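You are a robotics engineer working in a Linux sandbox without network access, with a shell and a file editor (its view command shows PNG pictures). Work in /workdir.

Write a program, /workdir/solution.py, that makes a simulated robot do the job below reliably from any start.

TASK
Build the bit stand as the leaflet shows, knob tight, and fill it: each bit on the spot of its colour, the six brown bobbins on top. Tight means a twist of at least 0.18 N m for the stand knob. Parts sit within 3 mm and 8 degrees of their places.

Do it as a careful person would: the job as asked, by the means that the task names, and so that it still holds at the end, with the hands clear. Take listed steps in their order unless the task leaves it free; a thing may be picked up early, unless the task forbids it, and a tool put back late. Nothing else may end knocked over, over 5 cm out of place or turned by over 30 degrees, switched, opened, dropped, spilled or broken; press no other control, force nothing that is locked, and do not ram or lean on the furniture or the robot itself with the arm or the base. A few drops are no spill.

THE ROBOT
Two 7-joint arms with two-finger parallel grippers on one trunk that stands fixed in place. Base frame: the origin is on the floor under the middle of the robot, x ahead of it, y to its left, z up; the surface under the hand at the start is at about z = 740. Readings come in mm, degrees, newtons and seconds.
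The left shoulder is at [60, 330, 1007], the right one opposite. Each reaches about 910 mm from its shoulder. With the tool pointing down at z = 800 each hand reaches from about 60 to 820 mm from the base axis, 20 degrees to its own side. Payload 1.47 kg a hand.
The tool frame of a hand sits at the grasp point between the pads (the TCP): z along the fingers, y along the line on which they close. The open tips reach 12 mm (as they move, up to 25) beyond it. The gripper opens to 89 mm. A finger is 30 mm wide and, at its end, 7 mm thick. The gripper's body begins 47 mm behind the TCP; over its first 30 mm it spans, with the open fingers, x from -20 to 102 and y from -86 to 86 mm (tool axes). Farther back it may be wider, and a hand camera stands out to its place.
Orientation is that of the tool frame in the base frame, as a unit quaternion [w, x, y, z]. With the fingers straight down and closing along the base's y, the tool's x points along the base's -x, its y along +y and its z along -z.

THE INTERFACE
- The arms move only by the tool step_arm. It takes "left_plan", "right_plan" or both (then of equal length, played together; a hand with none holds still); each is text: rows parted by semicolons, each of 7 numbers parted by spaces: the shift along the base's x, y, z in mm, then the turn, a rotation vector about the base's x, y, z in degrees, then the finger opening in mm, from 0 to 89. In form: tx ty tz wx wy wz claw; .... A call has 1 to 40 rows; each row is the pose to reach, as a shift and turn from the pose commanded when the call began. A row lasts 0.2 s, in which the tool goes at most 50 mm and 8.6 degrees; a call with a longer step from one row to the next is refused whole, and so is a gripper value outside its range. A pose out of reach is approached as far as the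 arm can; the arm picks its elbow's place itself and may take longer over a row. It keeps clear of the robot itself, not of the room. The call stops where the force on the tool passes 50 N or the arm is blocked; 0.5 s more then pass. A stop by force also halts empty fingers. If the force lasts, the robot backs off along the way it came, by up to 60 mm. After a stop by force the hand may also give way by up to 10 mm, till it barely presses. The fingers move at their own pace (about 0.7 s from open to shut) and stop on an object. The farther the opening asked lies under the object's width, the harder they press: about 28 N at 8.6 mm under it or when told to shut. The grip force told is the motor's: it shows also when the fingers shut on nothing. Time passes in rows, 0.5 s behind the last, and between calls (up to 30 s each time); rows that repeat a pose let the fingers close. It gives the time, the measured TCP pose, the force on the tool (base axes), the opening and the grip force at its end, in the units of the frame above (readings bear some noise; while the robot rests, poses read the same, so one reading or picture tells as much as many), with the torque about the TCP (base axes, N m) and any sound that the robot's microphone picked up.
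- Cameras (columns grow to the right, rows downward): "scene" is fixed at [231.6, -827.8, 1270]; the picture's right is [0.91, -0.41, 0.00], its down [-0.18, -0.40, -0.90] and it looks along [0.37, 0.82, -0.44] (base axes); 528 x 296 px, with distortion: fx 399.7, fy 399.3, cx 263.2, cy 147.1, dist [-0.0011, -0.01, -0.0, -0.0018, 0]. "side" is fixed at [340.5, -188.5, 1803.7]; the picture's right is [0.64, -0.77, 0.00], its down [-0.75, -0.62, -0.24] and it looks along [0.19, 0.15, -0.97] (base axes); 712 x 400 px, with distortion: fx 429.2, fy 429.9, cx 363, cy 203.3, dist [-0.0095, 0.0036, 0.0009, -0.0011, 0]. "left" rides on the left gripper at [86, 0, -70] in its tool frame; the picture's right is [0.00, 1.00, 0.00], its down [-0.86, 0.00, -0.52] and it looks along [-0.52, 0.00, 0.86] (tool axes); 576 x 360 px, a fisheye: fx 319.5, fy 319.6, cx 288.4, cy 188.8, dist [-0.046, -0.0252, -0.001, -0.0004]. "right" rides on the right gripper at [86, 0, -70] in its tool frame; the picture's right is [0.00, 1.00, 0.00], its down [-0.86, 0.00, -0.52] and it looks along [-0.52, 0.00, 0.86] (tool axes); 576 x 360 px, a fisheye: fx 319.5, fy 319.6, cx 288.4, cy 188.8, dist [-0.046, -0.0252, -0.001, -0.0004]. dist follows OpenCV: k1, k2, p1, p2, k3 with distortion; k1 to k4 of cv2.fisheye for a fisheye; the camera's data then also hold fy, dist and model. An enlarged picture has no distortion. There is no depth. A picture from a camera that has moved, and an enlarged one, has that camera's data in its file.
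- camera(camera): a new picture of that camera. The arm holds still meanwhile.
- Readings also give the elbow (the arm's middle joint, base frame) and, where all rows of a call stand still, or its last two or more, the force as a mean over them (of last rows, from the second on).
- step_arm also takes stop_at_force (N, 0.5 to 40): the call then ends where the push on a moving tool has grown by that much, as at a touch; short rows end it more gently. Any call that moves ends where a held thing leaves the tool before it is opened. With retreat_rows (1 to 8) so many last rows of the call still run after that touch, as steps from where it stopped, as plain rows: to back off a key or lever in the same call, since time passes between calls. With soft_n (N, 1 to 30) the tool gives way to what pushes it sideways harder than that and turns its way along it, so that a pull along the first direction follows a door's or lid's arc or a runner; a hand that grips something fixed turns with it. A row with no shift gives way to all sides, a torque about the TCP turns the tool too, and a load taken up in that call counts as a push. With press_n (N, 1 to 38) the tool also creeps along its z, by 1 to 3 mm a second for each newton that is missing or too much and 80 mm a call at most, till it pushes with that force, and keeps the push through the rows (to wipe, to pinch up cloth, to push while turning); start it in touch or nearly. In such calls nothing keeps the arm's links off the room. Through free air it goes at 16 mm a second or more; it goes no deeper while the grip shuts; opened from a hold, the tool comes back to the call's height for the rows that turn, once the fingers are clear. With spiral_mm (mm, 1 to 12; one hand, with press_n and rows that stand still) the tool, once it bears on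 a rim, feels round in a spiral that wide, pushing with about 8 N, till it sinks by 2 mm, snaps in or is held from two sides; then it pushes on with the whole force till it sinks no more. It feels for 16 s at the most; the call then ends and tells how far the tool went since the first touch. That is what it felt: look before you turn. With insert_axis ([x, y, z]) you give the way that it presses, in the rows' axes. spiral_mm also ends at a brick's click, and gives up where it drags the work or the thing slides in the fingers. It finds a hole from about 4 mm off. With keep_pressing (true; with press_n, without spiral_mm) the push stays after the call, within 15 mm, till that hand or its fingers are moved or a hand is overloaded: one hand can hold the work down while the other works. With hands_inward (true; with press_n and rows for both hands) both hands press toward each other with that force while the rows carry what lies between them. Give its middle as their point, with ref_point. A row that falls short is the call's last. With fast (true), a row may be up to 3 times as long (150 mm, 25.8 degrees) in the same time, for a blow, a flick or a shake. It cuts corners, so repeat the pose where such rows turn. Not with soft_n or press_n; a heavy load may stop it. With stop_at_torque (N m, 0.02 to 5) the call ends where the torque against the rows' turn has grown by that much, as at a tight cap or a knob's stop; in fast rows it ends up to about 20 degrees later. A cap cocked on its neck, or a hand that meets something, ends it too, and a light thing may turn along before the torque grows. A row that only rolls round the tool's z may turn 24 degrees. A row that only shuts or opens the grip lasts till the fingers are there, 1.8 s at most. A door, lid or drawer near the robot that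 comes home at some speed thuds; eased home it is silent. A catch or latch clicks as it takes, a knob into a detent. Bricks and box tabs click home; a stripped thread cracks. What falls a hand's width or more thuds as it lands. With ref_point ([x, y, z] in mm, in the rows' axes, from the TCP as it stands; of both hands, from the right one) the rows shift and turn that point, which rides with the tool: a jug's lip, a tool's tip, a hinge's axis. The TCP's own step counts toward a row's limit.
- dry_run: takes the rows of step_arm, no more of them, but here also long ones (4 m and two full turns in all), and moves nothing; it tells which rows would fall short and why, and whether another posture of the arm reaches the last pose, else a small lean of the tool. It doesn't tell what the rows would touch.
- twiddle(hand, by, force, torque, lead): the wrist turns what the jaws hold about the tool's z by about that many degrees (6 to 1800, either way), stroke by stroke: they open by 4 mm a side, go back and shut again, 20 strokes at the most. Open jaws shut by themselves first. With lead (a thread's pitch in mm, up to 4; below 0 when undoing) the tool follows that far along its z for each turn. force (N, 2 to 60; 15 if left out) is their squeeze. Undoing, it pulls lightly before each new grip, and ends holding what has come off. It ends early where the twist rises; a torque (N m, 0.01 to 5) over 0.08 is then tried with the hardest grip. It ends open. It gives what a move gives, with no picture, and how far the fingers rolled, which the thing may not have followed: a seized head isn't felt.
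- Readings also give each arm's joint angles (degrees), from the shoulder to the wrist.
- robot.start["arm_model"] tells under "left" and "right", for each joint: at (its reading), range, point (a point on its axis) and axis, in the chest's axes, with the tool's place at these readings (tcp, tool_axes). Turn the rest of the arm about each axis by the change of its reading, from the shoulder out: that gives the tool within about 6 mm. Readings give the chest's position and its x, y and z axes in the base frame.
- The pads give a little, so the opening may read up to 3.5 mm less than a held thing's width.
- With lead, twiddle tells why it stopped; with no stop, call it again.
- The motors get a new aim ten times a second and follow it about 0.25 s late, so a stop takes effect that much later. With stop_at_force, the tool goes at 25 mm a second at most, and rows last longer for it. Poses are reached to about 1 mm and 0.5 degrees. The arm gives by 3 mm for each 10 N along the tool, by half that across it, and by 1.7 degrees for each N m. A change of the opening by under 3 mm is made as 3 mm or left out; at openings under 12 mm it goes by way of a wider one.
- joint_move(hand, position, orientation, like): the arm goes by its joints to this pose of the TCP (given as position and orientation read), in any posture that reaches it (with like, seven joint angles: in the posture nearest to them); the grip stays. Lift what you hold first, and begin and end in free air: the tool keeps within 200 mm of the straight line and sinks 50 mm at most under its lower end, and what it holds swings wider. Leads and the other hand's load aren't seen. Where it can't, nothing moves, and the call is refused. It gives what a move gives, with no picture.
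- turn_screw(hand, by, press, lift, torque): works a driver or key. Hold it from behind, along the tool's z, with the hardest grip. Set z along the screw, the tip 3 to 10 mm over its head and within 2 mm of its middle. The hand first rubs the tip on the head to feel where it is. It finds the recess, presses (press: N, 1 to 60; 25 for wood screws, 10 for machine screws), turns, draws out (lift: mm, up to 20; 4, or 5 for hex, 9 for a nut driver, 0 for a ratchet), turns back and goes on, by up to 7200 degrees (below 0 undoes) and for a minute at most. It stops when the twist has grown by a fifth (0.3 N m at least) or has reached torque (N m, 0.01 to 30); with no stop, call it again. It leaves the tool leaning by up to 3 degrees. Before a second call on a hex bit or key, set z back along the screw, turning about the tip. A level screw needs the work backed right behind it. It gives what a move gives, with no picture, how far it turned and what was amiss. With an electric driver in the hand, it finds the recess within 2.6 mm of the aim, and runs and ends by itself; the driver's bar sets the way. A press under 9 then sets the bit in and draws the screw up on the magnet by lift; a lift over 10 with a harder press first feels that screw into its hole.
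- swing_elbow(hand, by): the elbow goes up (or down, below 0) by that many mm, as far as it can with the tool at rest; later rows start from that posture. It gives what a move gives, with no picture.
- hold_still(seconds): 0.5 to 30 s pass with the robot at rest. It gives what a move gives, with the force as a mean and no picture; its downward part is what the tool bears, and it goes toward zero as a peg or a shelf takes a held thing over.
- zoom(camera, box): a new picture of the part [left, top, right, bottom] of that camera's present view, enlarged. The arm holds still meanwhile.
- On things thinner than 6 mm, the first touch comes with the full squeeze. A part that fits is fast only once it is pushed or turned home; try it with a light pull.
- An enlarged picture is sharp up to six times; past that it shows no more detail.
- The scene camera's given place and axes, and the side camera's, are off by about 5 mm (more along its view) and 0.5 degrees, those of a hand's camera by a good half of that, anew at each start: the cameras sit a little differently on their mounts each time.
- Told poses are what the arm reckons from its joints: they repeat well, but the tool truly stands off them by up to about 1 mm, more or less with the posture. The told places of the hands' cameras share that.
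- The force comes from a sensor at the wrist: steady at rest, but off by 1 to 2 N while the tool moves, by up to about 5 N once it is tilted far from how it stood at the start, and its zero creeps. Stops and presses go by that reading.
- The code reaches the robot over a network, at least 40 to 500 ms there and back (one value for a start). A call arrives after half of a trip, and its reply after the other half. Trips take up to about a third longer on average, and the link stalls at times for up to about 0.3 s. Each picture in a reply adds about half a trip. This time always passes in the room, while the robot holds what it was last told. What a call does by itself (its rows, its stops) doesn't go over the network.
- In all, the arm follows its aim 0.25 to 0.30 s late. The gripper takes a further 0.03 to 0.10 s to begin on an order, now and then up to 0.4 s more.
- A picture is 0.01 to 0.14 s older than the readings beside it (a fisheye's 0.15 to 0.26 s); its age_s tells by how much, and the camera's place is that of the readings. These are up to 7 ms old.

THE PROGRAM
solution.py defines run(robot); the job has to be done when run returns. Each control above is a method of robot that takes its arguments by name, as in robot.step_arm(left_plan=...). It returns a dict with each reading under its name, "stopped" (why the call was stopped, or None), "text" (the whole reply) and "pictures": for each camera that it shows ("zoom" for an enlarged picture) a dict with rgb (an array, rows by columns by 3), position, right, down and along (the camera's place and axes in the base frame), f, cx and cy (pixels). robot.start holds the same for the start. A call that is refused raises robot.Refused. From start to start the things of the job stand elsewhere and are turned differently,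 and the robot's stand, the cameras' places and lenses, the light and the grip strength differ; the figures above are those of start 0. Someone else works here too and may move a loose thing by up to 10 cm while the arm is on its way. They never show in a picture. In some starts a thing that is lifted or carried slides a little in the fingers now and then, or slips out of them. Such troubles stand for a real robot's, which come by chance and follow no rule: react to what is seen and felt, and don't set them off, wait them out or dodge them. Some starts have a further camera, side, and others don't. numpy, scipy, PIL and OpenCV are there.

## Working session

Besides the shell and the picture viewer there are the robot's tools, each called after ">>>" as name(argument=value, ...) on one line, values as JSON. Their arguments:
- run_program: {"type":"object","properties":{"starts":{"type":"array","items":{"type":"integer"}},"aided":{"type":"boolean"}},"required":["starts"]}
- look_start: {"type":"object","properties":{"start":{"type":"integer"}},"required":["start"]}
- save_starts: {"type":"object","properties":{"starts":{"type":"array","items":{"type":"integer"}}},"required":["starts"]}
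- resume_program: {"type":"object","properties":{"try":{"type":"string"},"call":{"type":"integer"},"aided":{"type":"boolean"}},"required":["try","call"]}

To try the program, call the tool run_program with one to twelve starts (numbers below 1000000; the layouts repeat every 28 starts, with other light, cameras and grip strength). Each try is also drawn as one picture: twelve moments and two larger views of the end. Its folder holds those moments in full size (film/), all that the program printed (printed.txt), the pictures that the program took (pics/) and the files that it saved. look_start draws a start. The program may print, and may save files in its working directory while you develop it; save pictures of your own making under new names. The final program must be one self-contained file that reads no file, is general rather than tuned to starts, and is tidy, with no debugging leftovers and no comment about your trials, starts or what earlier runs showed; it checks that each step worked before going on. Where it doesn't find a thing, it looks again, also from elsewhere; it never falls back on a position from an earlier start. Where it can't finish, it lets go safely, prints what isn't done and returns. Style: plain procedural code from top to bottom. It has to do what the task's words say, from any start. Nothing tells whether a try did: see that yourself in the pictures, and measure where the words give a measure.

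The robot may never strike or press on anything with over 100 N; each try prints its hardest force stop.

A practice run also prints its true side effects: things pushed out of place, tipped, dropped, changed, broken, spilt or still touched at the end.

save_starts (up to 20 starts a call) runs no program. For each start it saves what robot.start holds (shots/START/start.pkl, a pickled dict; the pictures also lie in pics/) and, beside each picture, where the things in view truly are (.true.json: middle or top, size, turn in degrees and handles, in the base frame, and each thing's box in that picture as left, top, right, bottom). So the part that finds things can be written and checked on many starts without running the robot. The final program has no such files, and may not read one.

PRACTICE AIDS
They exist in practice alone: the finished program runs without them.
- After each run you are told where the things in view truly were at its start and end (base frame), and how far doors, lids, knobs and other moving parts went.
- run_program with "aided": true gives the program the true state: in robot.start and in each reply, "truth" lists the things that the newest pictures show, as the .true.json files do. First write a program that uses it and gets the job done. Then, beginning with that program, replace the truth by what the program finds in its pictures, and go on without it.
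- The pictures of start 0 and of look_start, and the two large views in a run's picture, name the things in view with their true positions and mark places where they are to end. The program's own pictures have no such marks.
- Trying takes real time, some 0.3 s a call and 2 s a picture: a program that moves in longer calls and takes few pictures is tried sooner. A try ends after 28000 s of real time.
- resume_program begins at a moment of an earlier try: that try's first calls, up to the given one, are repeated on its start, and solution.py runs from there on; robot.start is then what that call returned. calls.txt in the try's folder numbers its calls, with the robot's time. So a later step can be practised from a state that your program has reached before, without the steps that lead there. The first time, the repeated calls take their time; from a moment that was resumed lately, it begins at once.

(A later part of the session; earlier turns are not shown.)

```bash
cd /workdir && cat src/h_act.py
```

```text
# ---------------------------------------------------------------- picking up and putting down

HOVER = 32.0  # height above a grasp from which the part is measured once more
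KNOB_TORQUE = 0.26  # N m
AIMS = (-0.6, -0.6, -0.6, -2.0, 0.8, -1.3, 0.1)  # beyond a socket's middle, along the line of sight, for one push after another


def aligned(R, axis, wanted):
    """The rotation R, turned by the least amount that brings the axis onto the wanted one."""
    return Rotation.align_vectors([wanted], [axis])[0].as_matrix() @ R


def angle_between(one, another):
    return np.degrees(np.arccos(np.clip(one @ another, -1, 1)))


def look_at(hand, part):
    middle = part.p - 16 * part.R[:, 2] * (part.kind not in ("spacer", "knob"))
    return look(hand, middle, 130 if part.kind == "tier" else 72)


def ready(hand, width):
    rise(hand)
    set_claw(hand, width)


def hover_over(part, hand, grip, p, R):
    """Brings the open hand over a grasp and measures the part from there."""
    ready(hand, grip.width + 2 * FINGER_GAP)
    travel(hand, p + HOVER * way_up(R), R)
    if (R @ grip.R)[:, 2] @ part.R[:, 2] < 0:
        part = changed(part, R=part.R @ turn([180, 0, 0]))
    view = look_at(hand, part)

    def measured(guess, shifts, tilt):
        return refit([view], guess, np.vstack([freedom(shifts), tilting(guess, tilt)]))
    near, far = measured(part, (2.5, 2.5, 0), 2.5), measured(part, (3, 3, 1.5), 10)
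    settle(far)
    seen = measured(far, (2, 2, 0), 2) if far.score > near.score + 0.08 else measured(near, (1, 1, 0), 1)
    if seen.score < 0.4 or length(seen.p - part.p) > 10:
        raise Setback(f"the {part.kind} part is not where it was")
    return seen


def take_hold(part, hand, grip):
    """From just above the part: lowers the hand around it and grips it. After a setback it reaches deeper for a shank."""
    R = pose(hand)[1]
    R = aligned(R, R @ grip.R[:, 2], part.R[:, 2])
    p = part.p - R @ grip.p
    glide(hand, p + HOVER * way_up(R), R)
    deeper = min(4 * world.doubt, 2) * (grip.width == 2 * SHANK)
    feel_down(hand, (pose(hand)[0] - p) @ way_up(R) + deeper, up=way_up(R))
    held = within(*pose(hand), part)
    if not on_pads(placed(held, grip.touch)) or pose(hand)[0][2] > p[2] + 5:
        bump(hand)
    held.p[1] = -held.R[1] @ grip.touch
    set_claw(hand, 0)
    rig.grip = changed(grip, hand=hand, p=held.p, R=held.R)


def on_pads(point):
    return abs(point[0]) < 15.5 and point[2] < 24


def comes_away(hand, idle):
    """Lifts the held part a little. If the stand hangs on it, by the load over the idle one, sets that down again."""
    nudge(hand, 8 * UP)
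    free = load(hand) < idle + 1.5
    if not free:
        feel_down(hand, 12, force=9, stride=1)
    return free


def pick(part, hand, grip):
    idle = load(hand)
    take_hold(part, hand, grip)
    if on_stand(part) and not comes_away(hand, idle):
        release()
        raise Surprise(f"the {part.kind} part is stuck in the stand")
    nudge(hand, 50 * way_up(pose(hand)[1]))
    check_grip()


def held_part(view=None):
    return out_of(*((view.tcp, view.tool) if view else pose(rig.grip.hand)), rig.grip)


def lower_end(part):
    return part.p - WAIST[part.kind] * part.R[:, 2]


def mouth_of(seat):
    return lower_end(seat) + (SOCKET_HEIGHT - SOCKET_FLOOR) * UP


def held_tip():
    return lower_end(held_part())


def still_held():
    return opening(rig.grip.hand) > rig.grip.width - 7


def side_view():
    """The parked hand's view of the held part, lined up by the holding fingers, and the finger that stands before the part."""
    hand = rig.grip.hand
    p, R = pose(hand)
    view = look(open_wide(other(hand)), p + 20 * R[:, 2], 120, wait=0)
    facing = R[:, 1] @ unit(view.eye - p)
    far, near = [points for points, _ in finger_shape(opening(hand))[2:]][::1 if facing > 0 else -1]
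    seen, _, score = fit([view], [(far, 1), (near, 2)], p, R, freedom((3, 3, 0), axes=frame(p - view.eye)))
    if abs(facing) > 0.4 and score > 0.35:
        return changed(view, eye=view.eye + p - seen), near @ R.T + p
    return None, None


def check_grip(view=None, side=None, finger=None, screens=(), margin=0.12):
    """Makes sure that the part is still in the fingers, and measures how it sits there. It counts as having slid if it then
    fits better by the margin. The hand's own view tells little along its line of sight; for that there is the side view."""
    grip = rig.grip
    if not still_held():
        raise Setback(f"the {grip.kind} part is not in the fingers")
    view = view or look_at(grip.hand, held_part())
    part, shape = held_part(view), None
    if not grip.touch.any() and grip.kind in HEADS:
        shank, (head, rank) = SHAPES[grip.kind]
        squash = [1, min(opening(grip.hand) / grip.width, 1), 1]
        shape = [shank, ((head @ grip.R.T * squash) @ grip.R, rank)]
    tilts = freedom(turns=(3, 1, 3), axes=view.tool)
    seen = refit([view], part, np.vstack([freedom((1.2, 1.2, 0), axes=frame(part.p - view.eye)), tilts]), screens, shape)
    slid = refit([view], part, across_sight(view, part, 3.5, 9, 3), screens, shape)
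    if slid.score > seen.score + margin:
        seen = slid
    if seen.score < 0.3:
        raise Setback(f"the {grip.kind} part is not to be seen in the fingers")
    if side:
        turned = refit([side], seen, freedom((1.5, 0, 1.5), (0, 6, 0), view.tool), [finger])
        both = refit([view, side], turned, freedom((1, 0.5, 1), (1, 1, 1), view.tool), [finger], shape)
        if turned.score > 0.35 and both.score > seen.score - 0.1:
            seen = both
    held = within(view.tcp, view.tool, seen)
    rig.grip = changed(grip, p=held.p, R=held.R)


def sight_tip(views):
    """Finds the end of the held bit's shank by the edges that two views have in common there, and tilts the grip to suit."""
    grip, ends = rig.grip, np.arange(-3, 3.01, 0.1)

    def clarity(spots, normals):
        marks = []
        for view in views:
            part = held_part(view)
            axes = frame(lower_end(part) - view.eye, -part.R[:, 2])[:, :2].T
            points = lower_end(part) + (spots + ends[:, None, None] * [1, 0]) @ axes
            jump = length(np.subtract(*(seen_at(view, points + step * normals @ axes) for step in (0.3, -0.3))))
            marks.append(jump / (jump + 0.1))
        return np.sqrt(np.prod(marks, 0))

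    def flanks(start, end):
        left, right = (clarity(np.linspace([start, k * SHANK], [end, k * SHANK], 9), np.array([0, k])).mean(1) for k in (-1, 1))
        return np.sqrt(left * right)
    around = heading(np.arange(-60, 61, 20))[:, :2]
    cap = np.exp(np.log(clarity(1.4 * around - [1.15, 0], around) + 0.03).mean(1))
    merit = cap + flanks(-2.6, -1) - 0.6 * flanks(0.6, 2.2) - 0.015 * ends ** 2
    surplus, sight = ends[merit.argmax()], unit(lower_end(grip) - CAMERA_AT)
    if merit.max() > 1.05 and abs(surplus) > 0.35:
        tilt = np.degrees(surplus / WAIST[grip.kind] / max(-sight @ grip.R[:, 2], 0.4))
        rig.grip = changed(grip, R=turn(tilt * unit(np.cross(grip.R[:, 2], sight))) @ grip.R)


def release():
    """Opens the fingers a little; gives the part as it was let go."""
    part = held_part()
    rig.grip, world.last_seen = None, part.p
    set_claw(part.hand, part.width + 2 * FINGER_GAP)
    return part


def put_down(hands):
    """Lays the held part on a free place, so that one of these hands can pick it up for fitting.
    One early touch means that something is in the way there; another one, that the part hangs lower than was thought."""
    hand = rig.grip.hand
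    for failures in range(3):
        merit, p, R = best_resting(hand, resting_places(held_part(), hands), rig.grip)
        if merit == -np.inf:
            break
        try:
            travel(hand, p + 15 * UP, R)
            if feel_down(hand, 17, force=2) > 7 or failures:
                part = release()
                world.parts.insert(0, Record(kind=part.kind, p=part.p, R=part.R, trust=0.9))
                nudge(hand, 35 * way_up(R))
                return rise(hand)
        except Surprise:
            find_stand()
        world.snags.append(p + R @ rig.grip.p)
    raise Setback(f"the {rig.grip.kind} part cannot be put down as it is held")


def shove(part, hand, p, R, stroke):
    ready(hand, 0)
    travel(hand, p, R)
    play(hand, rows_to(hand, p + stroke, stride=4), stop_at_force=4)
    world.last_seen = part.p = part.p + flat(pose(hand)[0] - p) - 6 * unit(stroke)
    nudge(hand, -3 * unit(stroke))
    rise(hand)


def let_go():
    """After a setback: sets down what a hand may still hold, and takes the hands up."""
    rig.busy = None
    if rig.grip and still_held():
        hand = rig.grip.hand
        try:
            put_down(HANDS)
        except Setback as setback:
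            print("setting it down as it is:", setback)
    if rig.grip and still_held():
        try:
            travel(hand, at_height(free_spots(held_part())[0][0], world.table + 130), pose(hand)[1])
        except Setback as setback:
            print("setting it down right here:", setback)
        feel_down(hand, pose(hand)[0][2] - world.table - 15, force=2)
        release()
    if rig.grip:
        world.last_seen, rig.grip = pose(rig.grip.hand)[0], None
    for hand in sorted(HANDS, key=lambda hand: -pose(hand)[0][2]):
        rise(hand)


# ---------------------------------------------------------------- fitting parts to the stand

def upright_at(point, R, tolerance=0.0):
    """The tool pose, near the rotation R, that holds the part upright with its lower end at this point."""
    axis = R @ rig.grip.R[:, 2]
    if angle_between(axis, UP) > tolerance:
        R = aligned(R, axis, UP)
    return point - R @ lower_end(rig.grip), R


def steer(point, **options):
    """Takes the held part's lower end to a point nearby."""
    hand = rig.grip.hand
    p, R = upright_at(point, pose(hand)[1], 1.5)
    if length(turn_between(pose(hand)[1], R)) > 10:
        raise Surprise(f"the {rig.grip.kind} part has turned in the fingers")
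    glide(hand, p, R, **options)


def screens_in(view, but=None):
    parts = [part for part in fitted() if part.kind != but] + ([held_part(view)] if rig.grip else [])
    return [body for part in parts for body in bodies(part)] + [placed(world.base, ROD_SHAPE[0][0])]


def sight_stand(views, on_tier, base):
    """The base's pose from these views of its sockets or of the tier's, near the given pose."""
    mount, shape = base, BASE_SHAPE
    if on_tier:
        mount, shape = out_of(base.p, base.R, job_of("tier")), SHAPES["tier"]
    screens = screens_in(views[-1], "tier" if on_tier else None)
    p, R, score = fit(views, shape, mount.p, mount.R, freedom((2, 2, 0.8), (0, 0, 1.2)), screens)
    if score < 0.35:
        raise Surprise("the stand is not where it was")
    base = out_of(p, R, within(mount.p, mount.R, base))
    base.R = spin(azimuth(base.R[:, 0]))
    world.base = changed(base, p=at_height(base.p, world.base.p[2]))
    return base


def bits_before(view, point):
    """The bodies of the fitted bits that are nearer to the camera than this point."""
    distance = length(flat(point - view.eye))
    nearer = [part for part in fitted() if part.kind in HEADS and length(flat(part.p - view.eye)) < distance]
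    return [body for part in nearer for body in bodies(part)]


def sight_mouth(view, mouth):
    """A socket's mouth as the view shows it near the given place, or None if it is hidden."""
    ways = freedom((0.7, 0.7, 0), axes=frame(mouth - view.eye))
    screens = bodies(held_part(view)) + bits_before(view, mouth)
    mouth, _, score = fit([view], socket_shape(-SOCKET_HEIGHT * UP), mouth, np.eye(3), ways, screens, (1, 0.3))
    return mouth if score > 0.45 else None


def sight_socket(job, astray):
    """From high over the socket: brings the held bit's tip just over its mouth; gives that mouth and the line of sight.
    If the last push went astray, the grip is measured afresh."""
    hand, on_tier = rig.grip.hand, job.kind == "brown"
    first = look(hand, mouth_of(seat_of(job)) + 25 * UP, 150)
    check_grip(first, *side_view())
    base = sight_stand([first], on_tier, world.base)
    steer(placed(base, mouth_of(job)) + 6 * UP, stop_at_force=4)
    view = look(hand, placed(base, mouth_of(job)) + 18 * UP, 80)
    check_grip(view, screens=bits_before(view, held_tip()), margin=0 if astray else 0.12)
    sight_tip([first, view])
    expected = placed(sight_stand([first, view], on_tier, base), mouth_of(job))
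    mouth = sight_mouth(view, expected)
    mouth = expected if mouth is None else mouth
    return mouth, (mouth - view.eye) / length(flat(mouth - view.eye))


def push_in(mouth):
    """Lowers the bit slowly and yieldingly, so that the socket's funnel can guide it; tells how deep its tip got."""
    sunk = (mouth - held_tip())[2]
    for _ in range(4):
        depth, stride = (9, 0.4) if sunk < 5 else (19, 1.2)
        gain = feel_down(rig.grip.hand, depth - sunk, force=9, stride=stride, soft_n=1.5)
        sunk = (mouth - held_tip())[2]
        if not 0.8 < sunk < SOCKET_HEIGHT - 0.5 or gain < 0.3:
            break
    return sunk


def beside_socket(mouth):
    """Whether the held bit is seen to pass behind the socket's far rim or before its brass wall."""
    view = look(rig.grip.hand, mouth, 50)
    mouth = sight_mouth(view, mouth)
    if mouth is None:
        return False
    middle = project(view, mouth + grid([-2.5, 0, 2.5], [-8, -4, 0, 3]).reshape(-1, 2) @ np.array([view.axes[0], UP]))
    if any(covers(hull(view, body), middle).any() for body in bits_before(view, mouth)):
        return False
    sight = (mouth - view.eye) / length(flat(mouth - view.eye))

    def strips(asides, heights):
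        return seen_at(view, mouth + grid(asides, heights) @ np.array([np.cross(UP, sight), UP]))
    rim = np.arange(-1.5 * sight[2], 0.5 - 4.9 * sight[2], 0.1)
    crossing = length((strips([-0.4, 0, 0.4], rim + 0.25) - strips([-0.4, 0, 0.4], rim - 0.25)).mean(0)).max()
    left, centre, right = tint(view, strips([-2.8, 0, 2.8], np.arange(-8, -3.4, 0.5)))[..., 1].mean(1)
    return min(left, right) < -0.35 and (crossing > 0.45 or centre > min(left, right) + 0.35)


def insert_bit(job, R):
    """Steers the held bit's tip over its socket by sight and pushes it home; gives its seat as it was sighted.
    After a miss, the height at which the tip struck tells how far it is off along the line of sight."""
    hand, amends, sunk = rig.grip.hand, 0.0, 0.0
    travel(hand, *upright_at(mouth_of(seat_of(job)) + SIGHTING * UP, R))
    for aim in AIMS:
        (mouth, sight), sunk = sight_socket(job, astray=sunk > 5), 0.0
        if length(flat(mouth - held_tip())) < 2.5:
            for _ in range(2):
                if length(flat(mouth + (aim + amends) * sight - held_tip())) > 0.6:
                    steer(mouth + (aim + amends) * flat(sight) + 4 * UP)
            idle = load(hand)
            sunk = push_in(mouth)
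            if (sunk > 5 and not beside_socket(mouth)) or not comes_away(hand, idle):
                return changed(job, p=mouth - mouth_of(job) + job.p, R=np.eye(3))
            surplus = sunk - SOCKET_HEIGHT * (sunk > 5)
            amends = np.clip(surplus / -sight[2], -2.5, 2.5) * (abs(surplus) < 2.2)
        nudge(hand, (mouth + SIGHTING * UP - held_tip())[2] * UP)
    raise Setback(f"the {job.name} does not go into its socket")


def find_rod(job, R):
    """Sights the top of the rod from two sides, past the held part; gives where it is."""
    hand, top = rig.grip.hand, world.base.p + ROD_HEIGHT * UP
    p, R = upright_at(top + 22 * UP, R)
    stations = p - unit(flat(R[:, 0])) * (55 if job.kind == "tier" else 10) + np.outer([-50, -25, 0, 25, 50], R[:, 1])
    stations = stations[postures(hand, stations, np.array([R] * 5))[1] > 5][:4]
    if len(stations) < 2:
        raise Setback("the rod cannot be sighted from here")
    travel(hand, stations[0], R)
    views = [look(hand, top - 25 * UP, 90)]
    glide(hand, stations[-1], R)
    views.append(look(hand, top - 25 * UP, 90))
    parts = [changed(part, p=part.p - world.base.p) for part in fitted() if part.kind in SEATS]
    shape = ROD_SHAPE + [(body, 4) for part in parts for body in bodies(part)[:2]]
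    foot, _, score = fit(views, shape, world.base.p, np.eye(3), freedom((2.5, 2.5, 1)), bodies(held_part(views[-1])))
    if score < 0.35:
        raise Surprise("the stand is not where it was")
    world.base.p = at_height(foot, world.base.p[2])
    return foot + ROD_HEIGHT * UP


def set_on_rod(job, R):
    """Brings the held part's hole down over the top of the rod; gives where that top is."""
    top = find_rod(job, R)
    steer(top + 15 * UP)
    check_grip()
    steer(top + 6 * UP)
    if length(flat(top - held_tip())) > 0.5:
        steer(top + 5 * UP)
    feel_down(rig.grip.hand, 20)
    return top


def slide_down_rod(job, R):
    hand, top = rig.grip.hand, set_on_rod(job, R)
    if (top - held_tip())[2] < 5:
        play(hand, np.zeros((2, 6)), press_n=8, spiral_mm=5, insert_axis=[0, 0, -1])
    if (top - held_tip())[2] < 5:
        raise Surprise(f"the {job.name} does not go onto the rod")
    seat = changed(job, p=top - ROD_HEIGHT * UP + job.p, R=held_part().R)
    feel_down(hand, (held_part().p - seat.p)[2] + 2, force=6, soft_n=4)
    return seat


def run_down(hand, seat):
    """Turns the knob till it stands its torque without giving any more; tells whether it came to that."""
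    rig.grip = None
    for _ in range(7):
        reply = command("twiddle", hand=hand, by=1800, force=15, torque=KNOB_TORQUE, lead=THREAD_PITCH)
        rig.claw[hand], seat.p = opening(hand), at_height(pose(hand)[0], seat.p[2])
        if "torque" not in (reply["stopped"] or ""):
            knob = opening(hand) > girth("knob") and seen_in_seat([look_at(hand, seat)], seat)
            if not knob:
                raise Surprise("the knob is not on the rod")
            nudge(hand, np.clip((knob.p - pose(hand)[0])[2] + 13, -5, 0) * UP)
        elif abs(reply["fingers rolled"]) < 10:
            return True
    return False


def tighten(job, seat):
    """Screws the gripped knob tight while the other hand holds the base."""
    hand, helper = rig.grip.hand, other(rig.grip.hand)
    p, R = plan_steadying(helper)
    rig.busy = hand
    ready(helper, 0)
    travel(helper, p - STAND_OFF * R[:, 2], R)
    try:
        glide(helper, p, stop_at_force=4)
        feel_down(helper, 10)
        play(helper, np.zeros((4, 6)), press_n=14, insert_axis=[0, 0, -1], keep_pressing=True)
        world.stand_known = False
        job.tight = run_down(hand, seat)
    finally:
        nudge(helper, 6 * UP)
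        glide(helper, p - STAND_OFF * R[:, 2])
        park(helper)
        rig.busy = None


def screw_on_knob(job, R):
    seat = changed(job, p=set_on_rod(job, R) - ROD_HEIGHT * UP + job.p, R=np.eye(3))
    if abs(rig.grip.p[0]) > 1.5:
        knob = release()
        take_hold(knob, knob.hand, grip_of("knob", 0, 17 * UP))
    tighten(job, seat)
    return seat


def seen_in_seat(views, seat, highest=10):
    """The part as the views show it at its seat or up to this much above, or None if it is not there."""
    ways = np.vstack([freedom((0.6, 0.6, 2.5)), freedom(turns=(1.5, 1.5, 5 * (seat.kind == "tier")))])
    screens = [solid([(-1, 4.9), (SOCKET_HEIGHT, 4.9)]) + lower_end(seat)] * (seat.kind in HEADS)
    screens += [body for part in fitted() if part.step > max(seat.step, 1) for body in bodies(part)]
    fits = [refit(views, changed(seat, p=seat.p + lift * UP), ways, screens) for lift in np.arange(0, highest + 1, 5)]
    seen = max(fits, key=lambda part: part.score)
    borne_out = seen.score > 0.53 or (seen.score > 0.44 and (seat.kind == "tier" or mean_credit(views, seen) > 0.38))
    return seen if borne_out and length(flat(seen.p - seat.p)) < 3 and seen.p[2] > seat.p[2] - 6 else None


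def lined_up(view):
    """The view, shifted so that it shows the base just where that is known to be."""
    seen, _, score = fit([view], BASE_SHAPE, world.base.p, world.base.R, freedom((1.5, 1.5, 0)), screens_in(view))
    return changed(view, eye=view.eye + (world.base.p - seen) * (score > 0.45))


def inspect(job):
    """Looks from above whether the job's part is at or above its seat."""
    seat = seat_of(job)
    highest = ROD_HEIGHT - SEATS[job.kind] if job.kind in SEATS else SOCKET_HEIGHT
    return seen_in_seat([lined_up(view) for view in stereo(seat.p, 170)], seat, highest)


def accept(job, seen, seat):
    """Counts the job as done if its part was seen right down in its seat."""
    job.done = bool(seen) and seen.p[2] < seat.p[2] + 2 and (job.kind != "knob" or job.tight)
    if job.done:
        world.last_seen = None
        if job.kind == "tier":
            turn_tier(seen.R)
    return job.done


def leave_in_seat(job, seat, hand):
    """Lets go of the part and looks whether it sits in its place."""
    if rig.grip:
        release()
    nudge(hand, 25 * UP)
    seen = seen_in_seat([look_at(hand, seat)], seat)
    rise(hand)
    if not accept(job, seen, seat):
        raise Surprise(f"the {job.name} is not right in its place")


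def press_home(job, part, hand, grip):
    """Grips a part that stands high in its place, or a knob that is not tight, and finishes the work."""
    seat = changed(job, p=at_height(part.p, seat_of(job).p[2]), R=part.R)
    take_hold(part, hand, grip)
    try:
        if job.kind == "knob":
            tighten(job, seat)
        else:
            feel_down(hand, (part.p - seat.p)[2] + 7, force=min(9 + 3 * job.setbacks, 20), soft_n=3)
    finally:
        if rig.grip:
            release()
    leave_in_seat(job, seat, hand)


def fit_part(job):
    """Puts the held part in its place on the stand."""
    hand = rig.grip.hand
    way = {"spacer": slide_down_rod, "tier": slide_down_rod, "knob": screw_on_knob}.get(job.kind, insert_bit)
    for attempts_left in (2, 1, 0):
        merit, _, R = best_fitting(hand, job, rig.grip)
        if merit == -np.inf:
            raise Setback(f"the {job.name} cannot be fitted as it is held")
        job.tried = True
        try:
            seat = way(job, R)
        except Surprise as surprise:
            if not (attempts_left and rig.grip):
                raise
            print(f"{job.name}: {surprise}")
            find_stand()
        else:
            return leave_in_seat(job, seat, hand)
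```

```bash
cd /workdir && cat src/i_job.py src/d_models.py; cat off.py; cat tmp/ed.py
```

```text
# ---------------------------------------------------------------- the job

MOST_ROUNDS = 18  # for one job


def list_jobs():
    """The leaflet's parts with their steps, each with its pose in the base's own frame."""
    jobs = [Record(kind=colour, name=colour + " bit", step=i // 5, p=BASE_SOCKETS[SPOTS.index(colour)] + SOCKET_FLOOR * UP)
            for i, colour in enumerate(LOWER_BITS)]
    jobs += [Record(kind=kind, name=kind, step=2 + i, p=height * UP) for i, (kind, height) in enumerate(SEATS.items())]
    jobs += [Record(kind="brown", name="brown bobbin", step=5, p=foot + (SEATS["tier"] + SOCKET_FLOOR) * UP)
             for foot in TIER_SOCKETS]
    return [changed(job, p=job.p + WAIST[job.kind] * UP, R=np.eye(3), tried=False, tight=False, done=False, rounds=0, setbacks=0)
            for job in jobs]


def gap_between(one, another):
    ours, theirs = (placed(part, np.vstack(SKINS[part.kind]))[::5] for part in (one, another))
    return length(ours[:, None] - theirs).min()


def thought_away(jobs, plan):
    """What a plan gives if the parts of these done jobs are thought away."""
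    for job in jobs:
        job.done = False
    try:
        return plan()
    finally:
        for job in jobs:
            job.done = True


def lay_aside(part, grasp, job=None):
    """Moves a loose part, or the seated part of a done job, to a free place."""
    seen = hover_over(part, *grasp)
    forget(part)
    if job:
        job.done, job.tried = False, True
    pick(seen, *grasp[:2])
    if job:
        job.tried = False
    put_down(HANDS)
    world.last_seen = None


def fewest_barring(jobs, plan):
    """As few of these done jobs as must be thought away for a plan to succeed, the first ones by preference."""
    if not jobs or not thought_away(jobs, plan):
        return []
    for job in jobs[::-1]:
        rest = [one for one in jobs if one is not job]
        jobs = rest if rest and thought_away(rest, plan) else jobs
    return jobs


def unseat_for(part, ways):
    """For a part that fell onto the stand: takes out one of the seated bits that bar one of these ways; tells whether it did."""
    seated = [job for job in world.jobs if job.done and job.kind in HEADS and seat_of(job).p[2] > part.p[2] - 10]
    seated = sorted(seated, key=lambda job: gap_between(part, seat_of(job)))[:7]
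    for way in ways:
        for job in fewest_barring(seated, way):
            bit = seat_of(job)
            grasp = thought_away([job], lambda: plan_shifting(bit, resting_places(bit, HANDS)))
            if grasp:
                lay_aside(bit, grasp, job)
                return True
    return False


def make_room(part):
    """Frees a hemmed-in part: lays a neighbour aside, or else shoves the part itself."""
    stroke = plan_shove(part)
    ways = [lambda: carrying_grasps(part, by_shank=False),
            lambda: part.kind in HEADS and carrying_grasps(part, by_shank=True),
            lambda: plan_shove(part)]
    if on_stand(part) and unseat_for(part, ways[:1] if stroke else ways):
        return
    for near in sorted((near for near in loose_parts() if near is not part), key=lambda near: gap_between(part, near)):
        grasp = gap_between(part, near) < (15 if stroke else 60) and plan_shifting(near, resting_places(near, HANDS))
        if grasp:
            return lay_aside(near, grasp)
    if not stroke:
        raise Setback(f"the {part.kind} part is hemmed in")
    shove(part, *stroke)


def work_on(job):
    """One round of a job: its part is fitted, or driven home, or laid out so that it can be gripped for fitting."""
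    part = inspect(job) if job.tried else None
    if accept(job, part, seat_of(job)):
        return
    job.tried = bool(part)
    part = part or locate(job.kind)
    for _ in range(3):
        hands, fitting = plan_fitting(part, job)
        if job.tried and not fitting:
            raise Setback(f"the {job.name} cannot be gripped in its place")
        grasp = fitting or plan_shifting(part, resting_places(part, hands))
        if not grasp:
            return make_room(part)
        world.last_seen = part.p
        world.misses.append((part.kind, part.p))
        seen = hover_over(part, *grasp)
        as_planned = length(seen.p - part.p) < 3.5 and abs(seen.R[:, 2] @ part.R[:, 2]) > np.cos(np.radians(8))
        part.p, part.R = seen.p, seen.R
        if as_planned:
            break
    if job.tried:
        return press_home(job, part, *grasp[:2])
    pick(part, *grasp[:2])
    forget(part)
    world.misses.pop()
    if fitting:
        fit_part(job)
    else:
        put_down(hands)


def attempt(action, *arguments, times=3):
    """Repeats an action till it works, each time a little differently; tells whether it did."""
    for _ in range(times):
        try:
            action(*arguments)
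            return True
        except TROUBLES as setback:
            print(setback)
            world.doubt = min(world.doubt + 0.5, 1.5)
    return False


def pursue(job):
    """Works on a job till it is done, or has had three more setbacks while its part is not in the way of the others."""
    world.last_seen, patience = None, job.setbacks + 3
    while not job.done and job.rounds < MOST_ROUNDS:
        if job.setbacks >= patience and not any(part.kind == job.kind and on_stand(part) for part in loose_parts()):
            return
        job.rounds += 1
        world.doubt = min(0.3 * job.setbacks, 1.5)
        try:
            if not world.stand_known:
                find_stand()
            work_on(job)
        except TROUBLES as setback:
            print(f"{job.name}: {setback}")
            job.setbacks += 1
            world.stand_known &= not isinstance(setback, Surprise)
            attempt(let_go)


def do_jobs():
    """Does the jobs step by step, within a step the far places first; one that keeps failing waits for the others of its step."""
    while True:
        step = min((job.step for job in world.jobs if not job.done), default=None)
        waiting = [job for job in world.jobs if job.step == step and not job.done and job.rounds < MOST_ROUNDS]
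        if not waiting:
            return
        pursue(min(waiting, key=lambda job: (job.setbacks // 3, -seat_of(job).p[0])))


def review():
    """Looks the stand over; a bit that is not in its socket is taken up again as a job."""
    world.doubt = 0
    views = [lined_up(view) for view in find_stand()]
    for job in world.jobs:
        if job.done and job.kind in HEADS and not (seen_in_seat(views, seat_of(job), 0) or inspect(job)):
            job.done, job.tried = False, True


def run(robot):
    connect(robot)
    world.jobs, world.parts, world.misses, world.snags, world.bumps = list_jobs(), [], [], [], []
    world.doubt, world.chance, world.stand_known = 0.0, np.random.default_rng(0), True
    if attempt(get_bearings, times=5):
        do_jobs()
        attempt(review)
        do_jobs()
    for hand in HANDS:
        attempt(park, hand)
    for job in world.jobs:
        if not job.done:
            print("not done:", job.name)


# ---------------------------------------------------------------- shapes of the parts and of the hand
# Every part is a turned body. Its frame sits on its axis at its waist, with z upward as assembled.

SHANK = 1.45  # radius
HEADS = {  # (height above the shank's tip, radius)
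    "grey": [(32, 11), (39, 11), (41, 3)],
    "green": [(30, 5.4), (42, 9.7)],
    "blue": [(36.1 + 7.9 * np.sin(a), 7.9 * np.cos(a)) for a in np.radians(np.arange(-75, 91, 15))],
    "orange": [(28, 6.5), (38, 6.5), (41.5, 5.9), (44.5, 4.5), (48, 1.3)],
    "pink": [(30, 8), (42, 8), (42.7, 3)],
    "purple": [(32, 9.5), (34, 11), (39, 11), (41, 9.5)],
    "red": [(31, 10.1), (42, 10.1)],
    "yellow": [(33, 11.1), (41, 11.1)],
    "black": [(27.1, 6), (42.3, 6), (47.1, 2.8)],
    "white": [(28, 7), (36, 7), (48, 1.4)],
    "brown": [(29.1, 6.5), (42, 6.5)],
}
LOWER_BITS = ("grey", "green", "blue", "orange", "pink", "purple", "red", "yellow", "black", "white")  # the leaflet's order
SPOTS = ("white", "black", "yellow", "red", "purple", "pink", "orange", "blue", "green", "grey")  # anticlockwise from above
BASE_RADIUS, BASE_THICKNESS, ROD_HEIGHT, THREAD_PITCH = 90.0, 21.3, 98.5, 1.5
SOCKET_HEIGHT, SOCKET_FLOOR = 12.3, -0.5  # above the wood
MAT_THICKNESS, RACK_THICKNESS = 9.0, 4.0
BASE_SOCKETS = ring(66, 0, count=10)
TIER_SOCKETS = ring(34.3, 11, count=6)
SEATS = {"spacer": 0.0, "tier": 30.3, "knob": 87.7}  # heights above the base's top

SHANK_PROFILE = [(0, 0.65), (0.4, 1.15), (1.2, SHANK)]
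PROFILES = {colour: [SHANK_PROFILE + [(head[0][0], SHANK)], head] for colour, head in HEADS.items()}
PROFILES["spacer"] = [[(0, 14.5), (0.5, 15), (29.5, 15), (30, 14.5)]]
PROFILES["tier"] = [[(0, 45), (11, 45)], [(11, 10.9), (57.7, 10.9)]]
PROFILES["knob"] = [[(0, 11.2), (18.3, 11.2)], [(18.3, 15.1), (28, 15.1), (33.5, 9)]]
FACES = {  # circles on the end faces: (the way they face, height, radius)
    "spacer": [(1, 30, 14.5), (1, 30, 5.2), (-1, 0, 14.5), (-1, 0, 5.2)],
    "tier": [(1, 57.7, 10.9), (1, 57.7, 5), (-1, 0, 45), (-1, 0, 4.7)],
    "knob": [(1, 33.5, 9), (-1, 0, 11.2), (-1, 0, 4.2)],
}
WAIST = {  # height at which a part is gripped
    "grey": 35.5, "green": 40.5, "blue": 36.1, "orange": 34, "pink": 36, "purple": 36.5, "red": 36.5, "yellow": 37,
    "black": 34.7, "white": 32.5, "brown": 35.5, "spacer": 15, "tier": 46, "knob": 23,
}
PROFILES = {kind: [np.array(profile) - [WAIST[kind], 0] for profile in profiles] for kind, profiles in PROFILES.items()}
SHADES = {  # least and most log brightness, against the picture's median
    "grey": (-0.6, 0.25), "white": (0.25, 2), "black": (-3, -0.55), "brown": (-1.2, 0.5), "spacer": (-3, 0.1), "knob": (-3, 0.1),
}
TINTS = {  # log red and blue over green, against the base's wood
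    "grey": (-0.17, 0.24), "green": (-0.6, -0.12), "blue": (-0.51, 0.62), "orange": (0.36, -0.37), "pink": (0.26, 0.33),
    "purple": (0.17, 0.76), "red": (0.7, 0.1), "yellow": (0.01, -0.79), "black": (-0.17, 0.26), "white": (-0.15, 0.19),
    "brown": (0.22, -0.09), "spacer": (0.12, 0.06), "knob": (0.15, 0.04),
}


def socket_shape(foot):
    top = foot[2] + SOCKET_HEIGHT
    return [(solid([(foot[2], 4.9), (top - 0.5, 4.9), (top, 4.4)], foot, 20), 2), (ring(3.05, top, foot, 20), 3)]


def sockets_shape(feet):
    return [part for foot in feet for part in socket_shape(foot)]


def slab(size, z):
    return grid([-size[0] / 2, size[0] / 2], [-size[1] / 2, size[1] / 2], [z]).reshape(-1, 3)


SHAPES = {kind: [(solid(profile), rank + 1) for rank, profile in enumerate(profiles)] for kind, profiles in PROFILES.items()}
SHAPES["tier"] += sockets_shape(TIER_SOCKETS - WAIST["tier"] * UP)
BASE_SHAPE = [(ring(14.4, 0, foot), 0) for foot in BASE_SOCKETS] + sockets_shape(BASE_SOCKETS)
ROD_SHAPE = [(solid([(0, 4), (ROD_HEIGHT - 1, 4), (ROD_HEIGHT, 3)]), 3)]
MAT_SIZE, LEAFLET_SIZE, LEAFLET_LEAN = (310, 761), (297, 420), 20
RACKS = [((88, 204), grid([-26.8, 26.8], np.arange(-2, 3) * 42.3, [0]).reshape(-1, 3)),  # size, posts
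         ((82, 115), grid([-24.7, 24.7], np.arange(-1, 2) * 42.4, [0]).reshape(-1, 3))]


def finger_drop(width):
    """How much less far the fingers reach at this opening than when nearly shut."""
    return 54.9 - np.sqrt(55 ** 2 - (width / 2 - 9) ** 2)


def finger_shape(width):
    shape = []
    for half, inner, outer, back, front, corner in ((15, 0, 2, -13.5, 23.5, 3), (16, 2, 7, -15.5, 25, 4)):
        arc = corner * heading(np.arange(0, 91, 22.5))[:, :2]
        quarter = arc + [half - corner, (front - back) / 2 - corner]
        rim = np.vstack([quarter * signs for signs in ((1, 1), (1, -1), (-1, 1), (-1, -1))])
        rim[:, 1] += (front + back) / 2 - finger_drop(width)
        for side in (-1, 1):
            faces = [np.insert(rim, 1, side * (width / 2 + y), 1) for y in (inner, outer)]
            shape.append((np.vstack(faces), 2 if inner == 0 else 1))
    return shape
"offline helpers"
import pickle,numpy as np,cv2,time
import main as M
from main import *
from montage import montage
np.set_printoptions(precision=2,suppress=True,linewidth=200)
def fake(s=0):
    st=pickle.load(open(f'/workdir/shots/{s}/start.pkl','rb')); connect(Record(start=st,Refused=KeyError)); return st
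def rgb_of(view,g=0.7): return np.clip((np.clip(np.exp(view.image)-12,0,255)[...,::-1]/255.)**g*255,0,255).astype(np.uint8).copy()
def draw(view,shape,p,R,im=None,col=(0,255,0),screens=()):
    if im is None: im=rgb_of(view)
    X,N=outline(view,shape,p,R,screens)
    for u,v in project(view,X): cv2.circle(im,(int(round(u)),int(round(v))),0,col,-1)
    return im

import glob,json,re
from PIL import Image
def rundir(tag): return sorted(glob.glob(f'/workdir/runs/{tag.split("_")[0].zfill(3)}_start{tag.split("_")[1]}*'))[0]
def restore(tag,n):
    d=rundir(tag); ks=sorted(int(f.split('/')[-1][:-4]) for f in glob.glob(d+'/state/*.pkl')); k=max([k for k in ks if k<=n] or ks[:1])
    w,r=pickle.load(open(f'{d}/state/{k}.pkl','rb')); world.bumps=[]; vars(world).update(w); vars(rig).update(r)
def picture(tag,n,hand,width):
    zs=[int(l.split()[0]) for l in open(rundir(tag)+'/calls.txt') if l.split()[-1]=='zoom']; fs=sorted(glob.glob(rundir(tag)+'/pics/*_zoom.json'),key=lambda f:int(f.split('/')[-1].split('_')[0]))
    f=fs[zs.index(n)][:-5]; pic=json.load(open(f+'.json')); pic['rgb']=np.array(Image.open(f+'.png').convert('RGB'))
    rig.readings[hand+'_grip_width']=width; v=view_of(pic,hand); v.n=n; return v
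def nums(s): return np.array(s.split(),float)
def sheet(ims,W=320,labels=None,out='/workdir/tmp/m.png'):
    ims=[cv2.resize(im,None,fx=W/max(im.shape[:2]),fy=W/max(im.shape[:2]),interpolation=cv2.INTER_AREA) for im in ims]; montage(ims,min(len(ims),1280//W),out,1,labels)
def sub(f,a,b,n=1):
    s=open(f'/workdir/src/{f}.py').read(); assert s.count(a)>=1,(f,a[:60]); assert n==0 or s.count(a)==n,(f,a[:60],s.count(a)); open(f'/workdir/src/{f}.py','w').write(s.replace(a,b))
def cut(f,name,new):
    "replace a top-level def"
    import re
    s=open(f'/workdir/src/{f}.py').read(); m=re.search(r'^def '+name+r'\(.*?(?=^\S|\Z)',s,re.S|re.M); assert m,name
    body=m[0]; tail=body[len(body.rstrip('\n')):]
    open(f'/workdir/src/{f}.py','w').write(s[:m.start()]+((new.strip('\n')+tail) if new else '')+s[m.end():])
```

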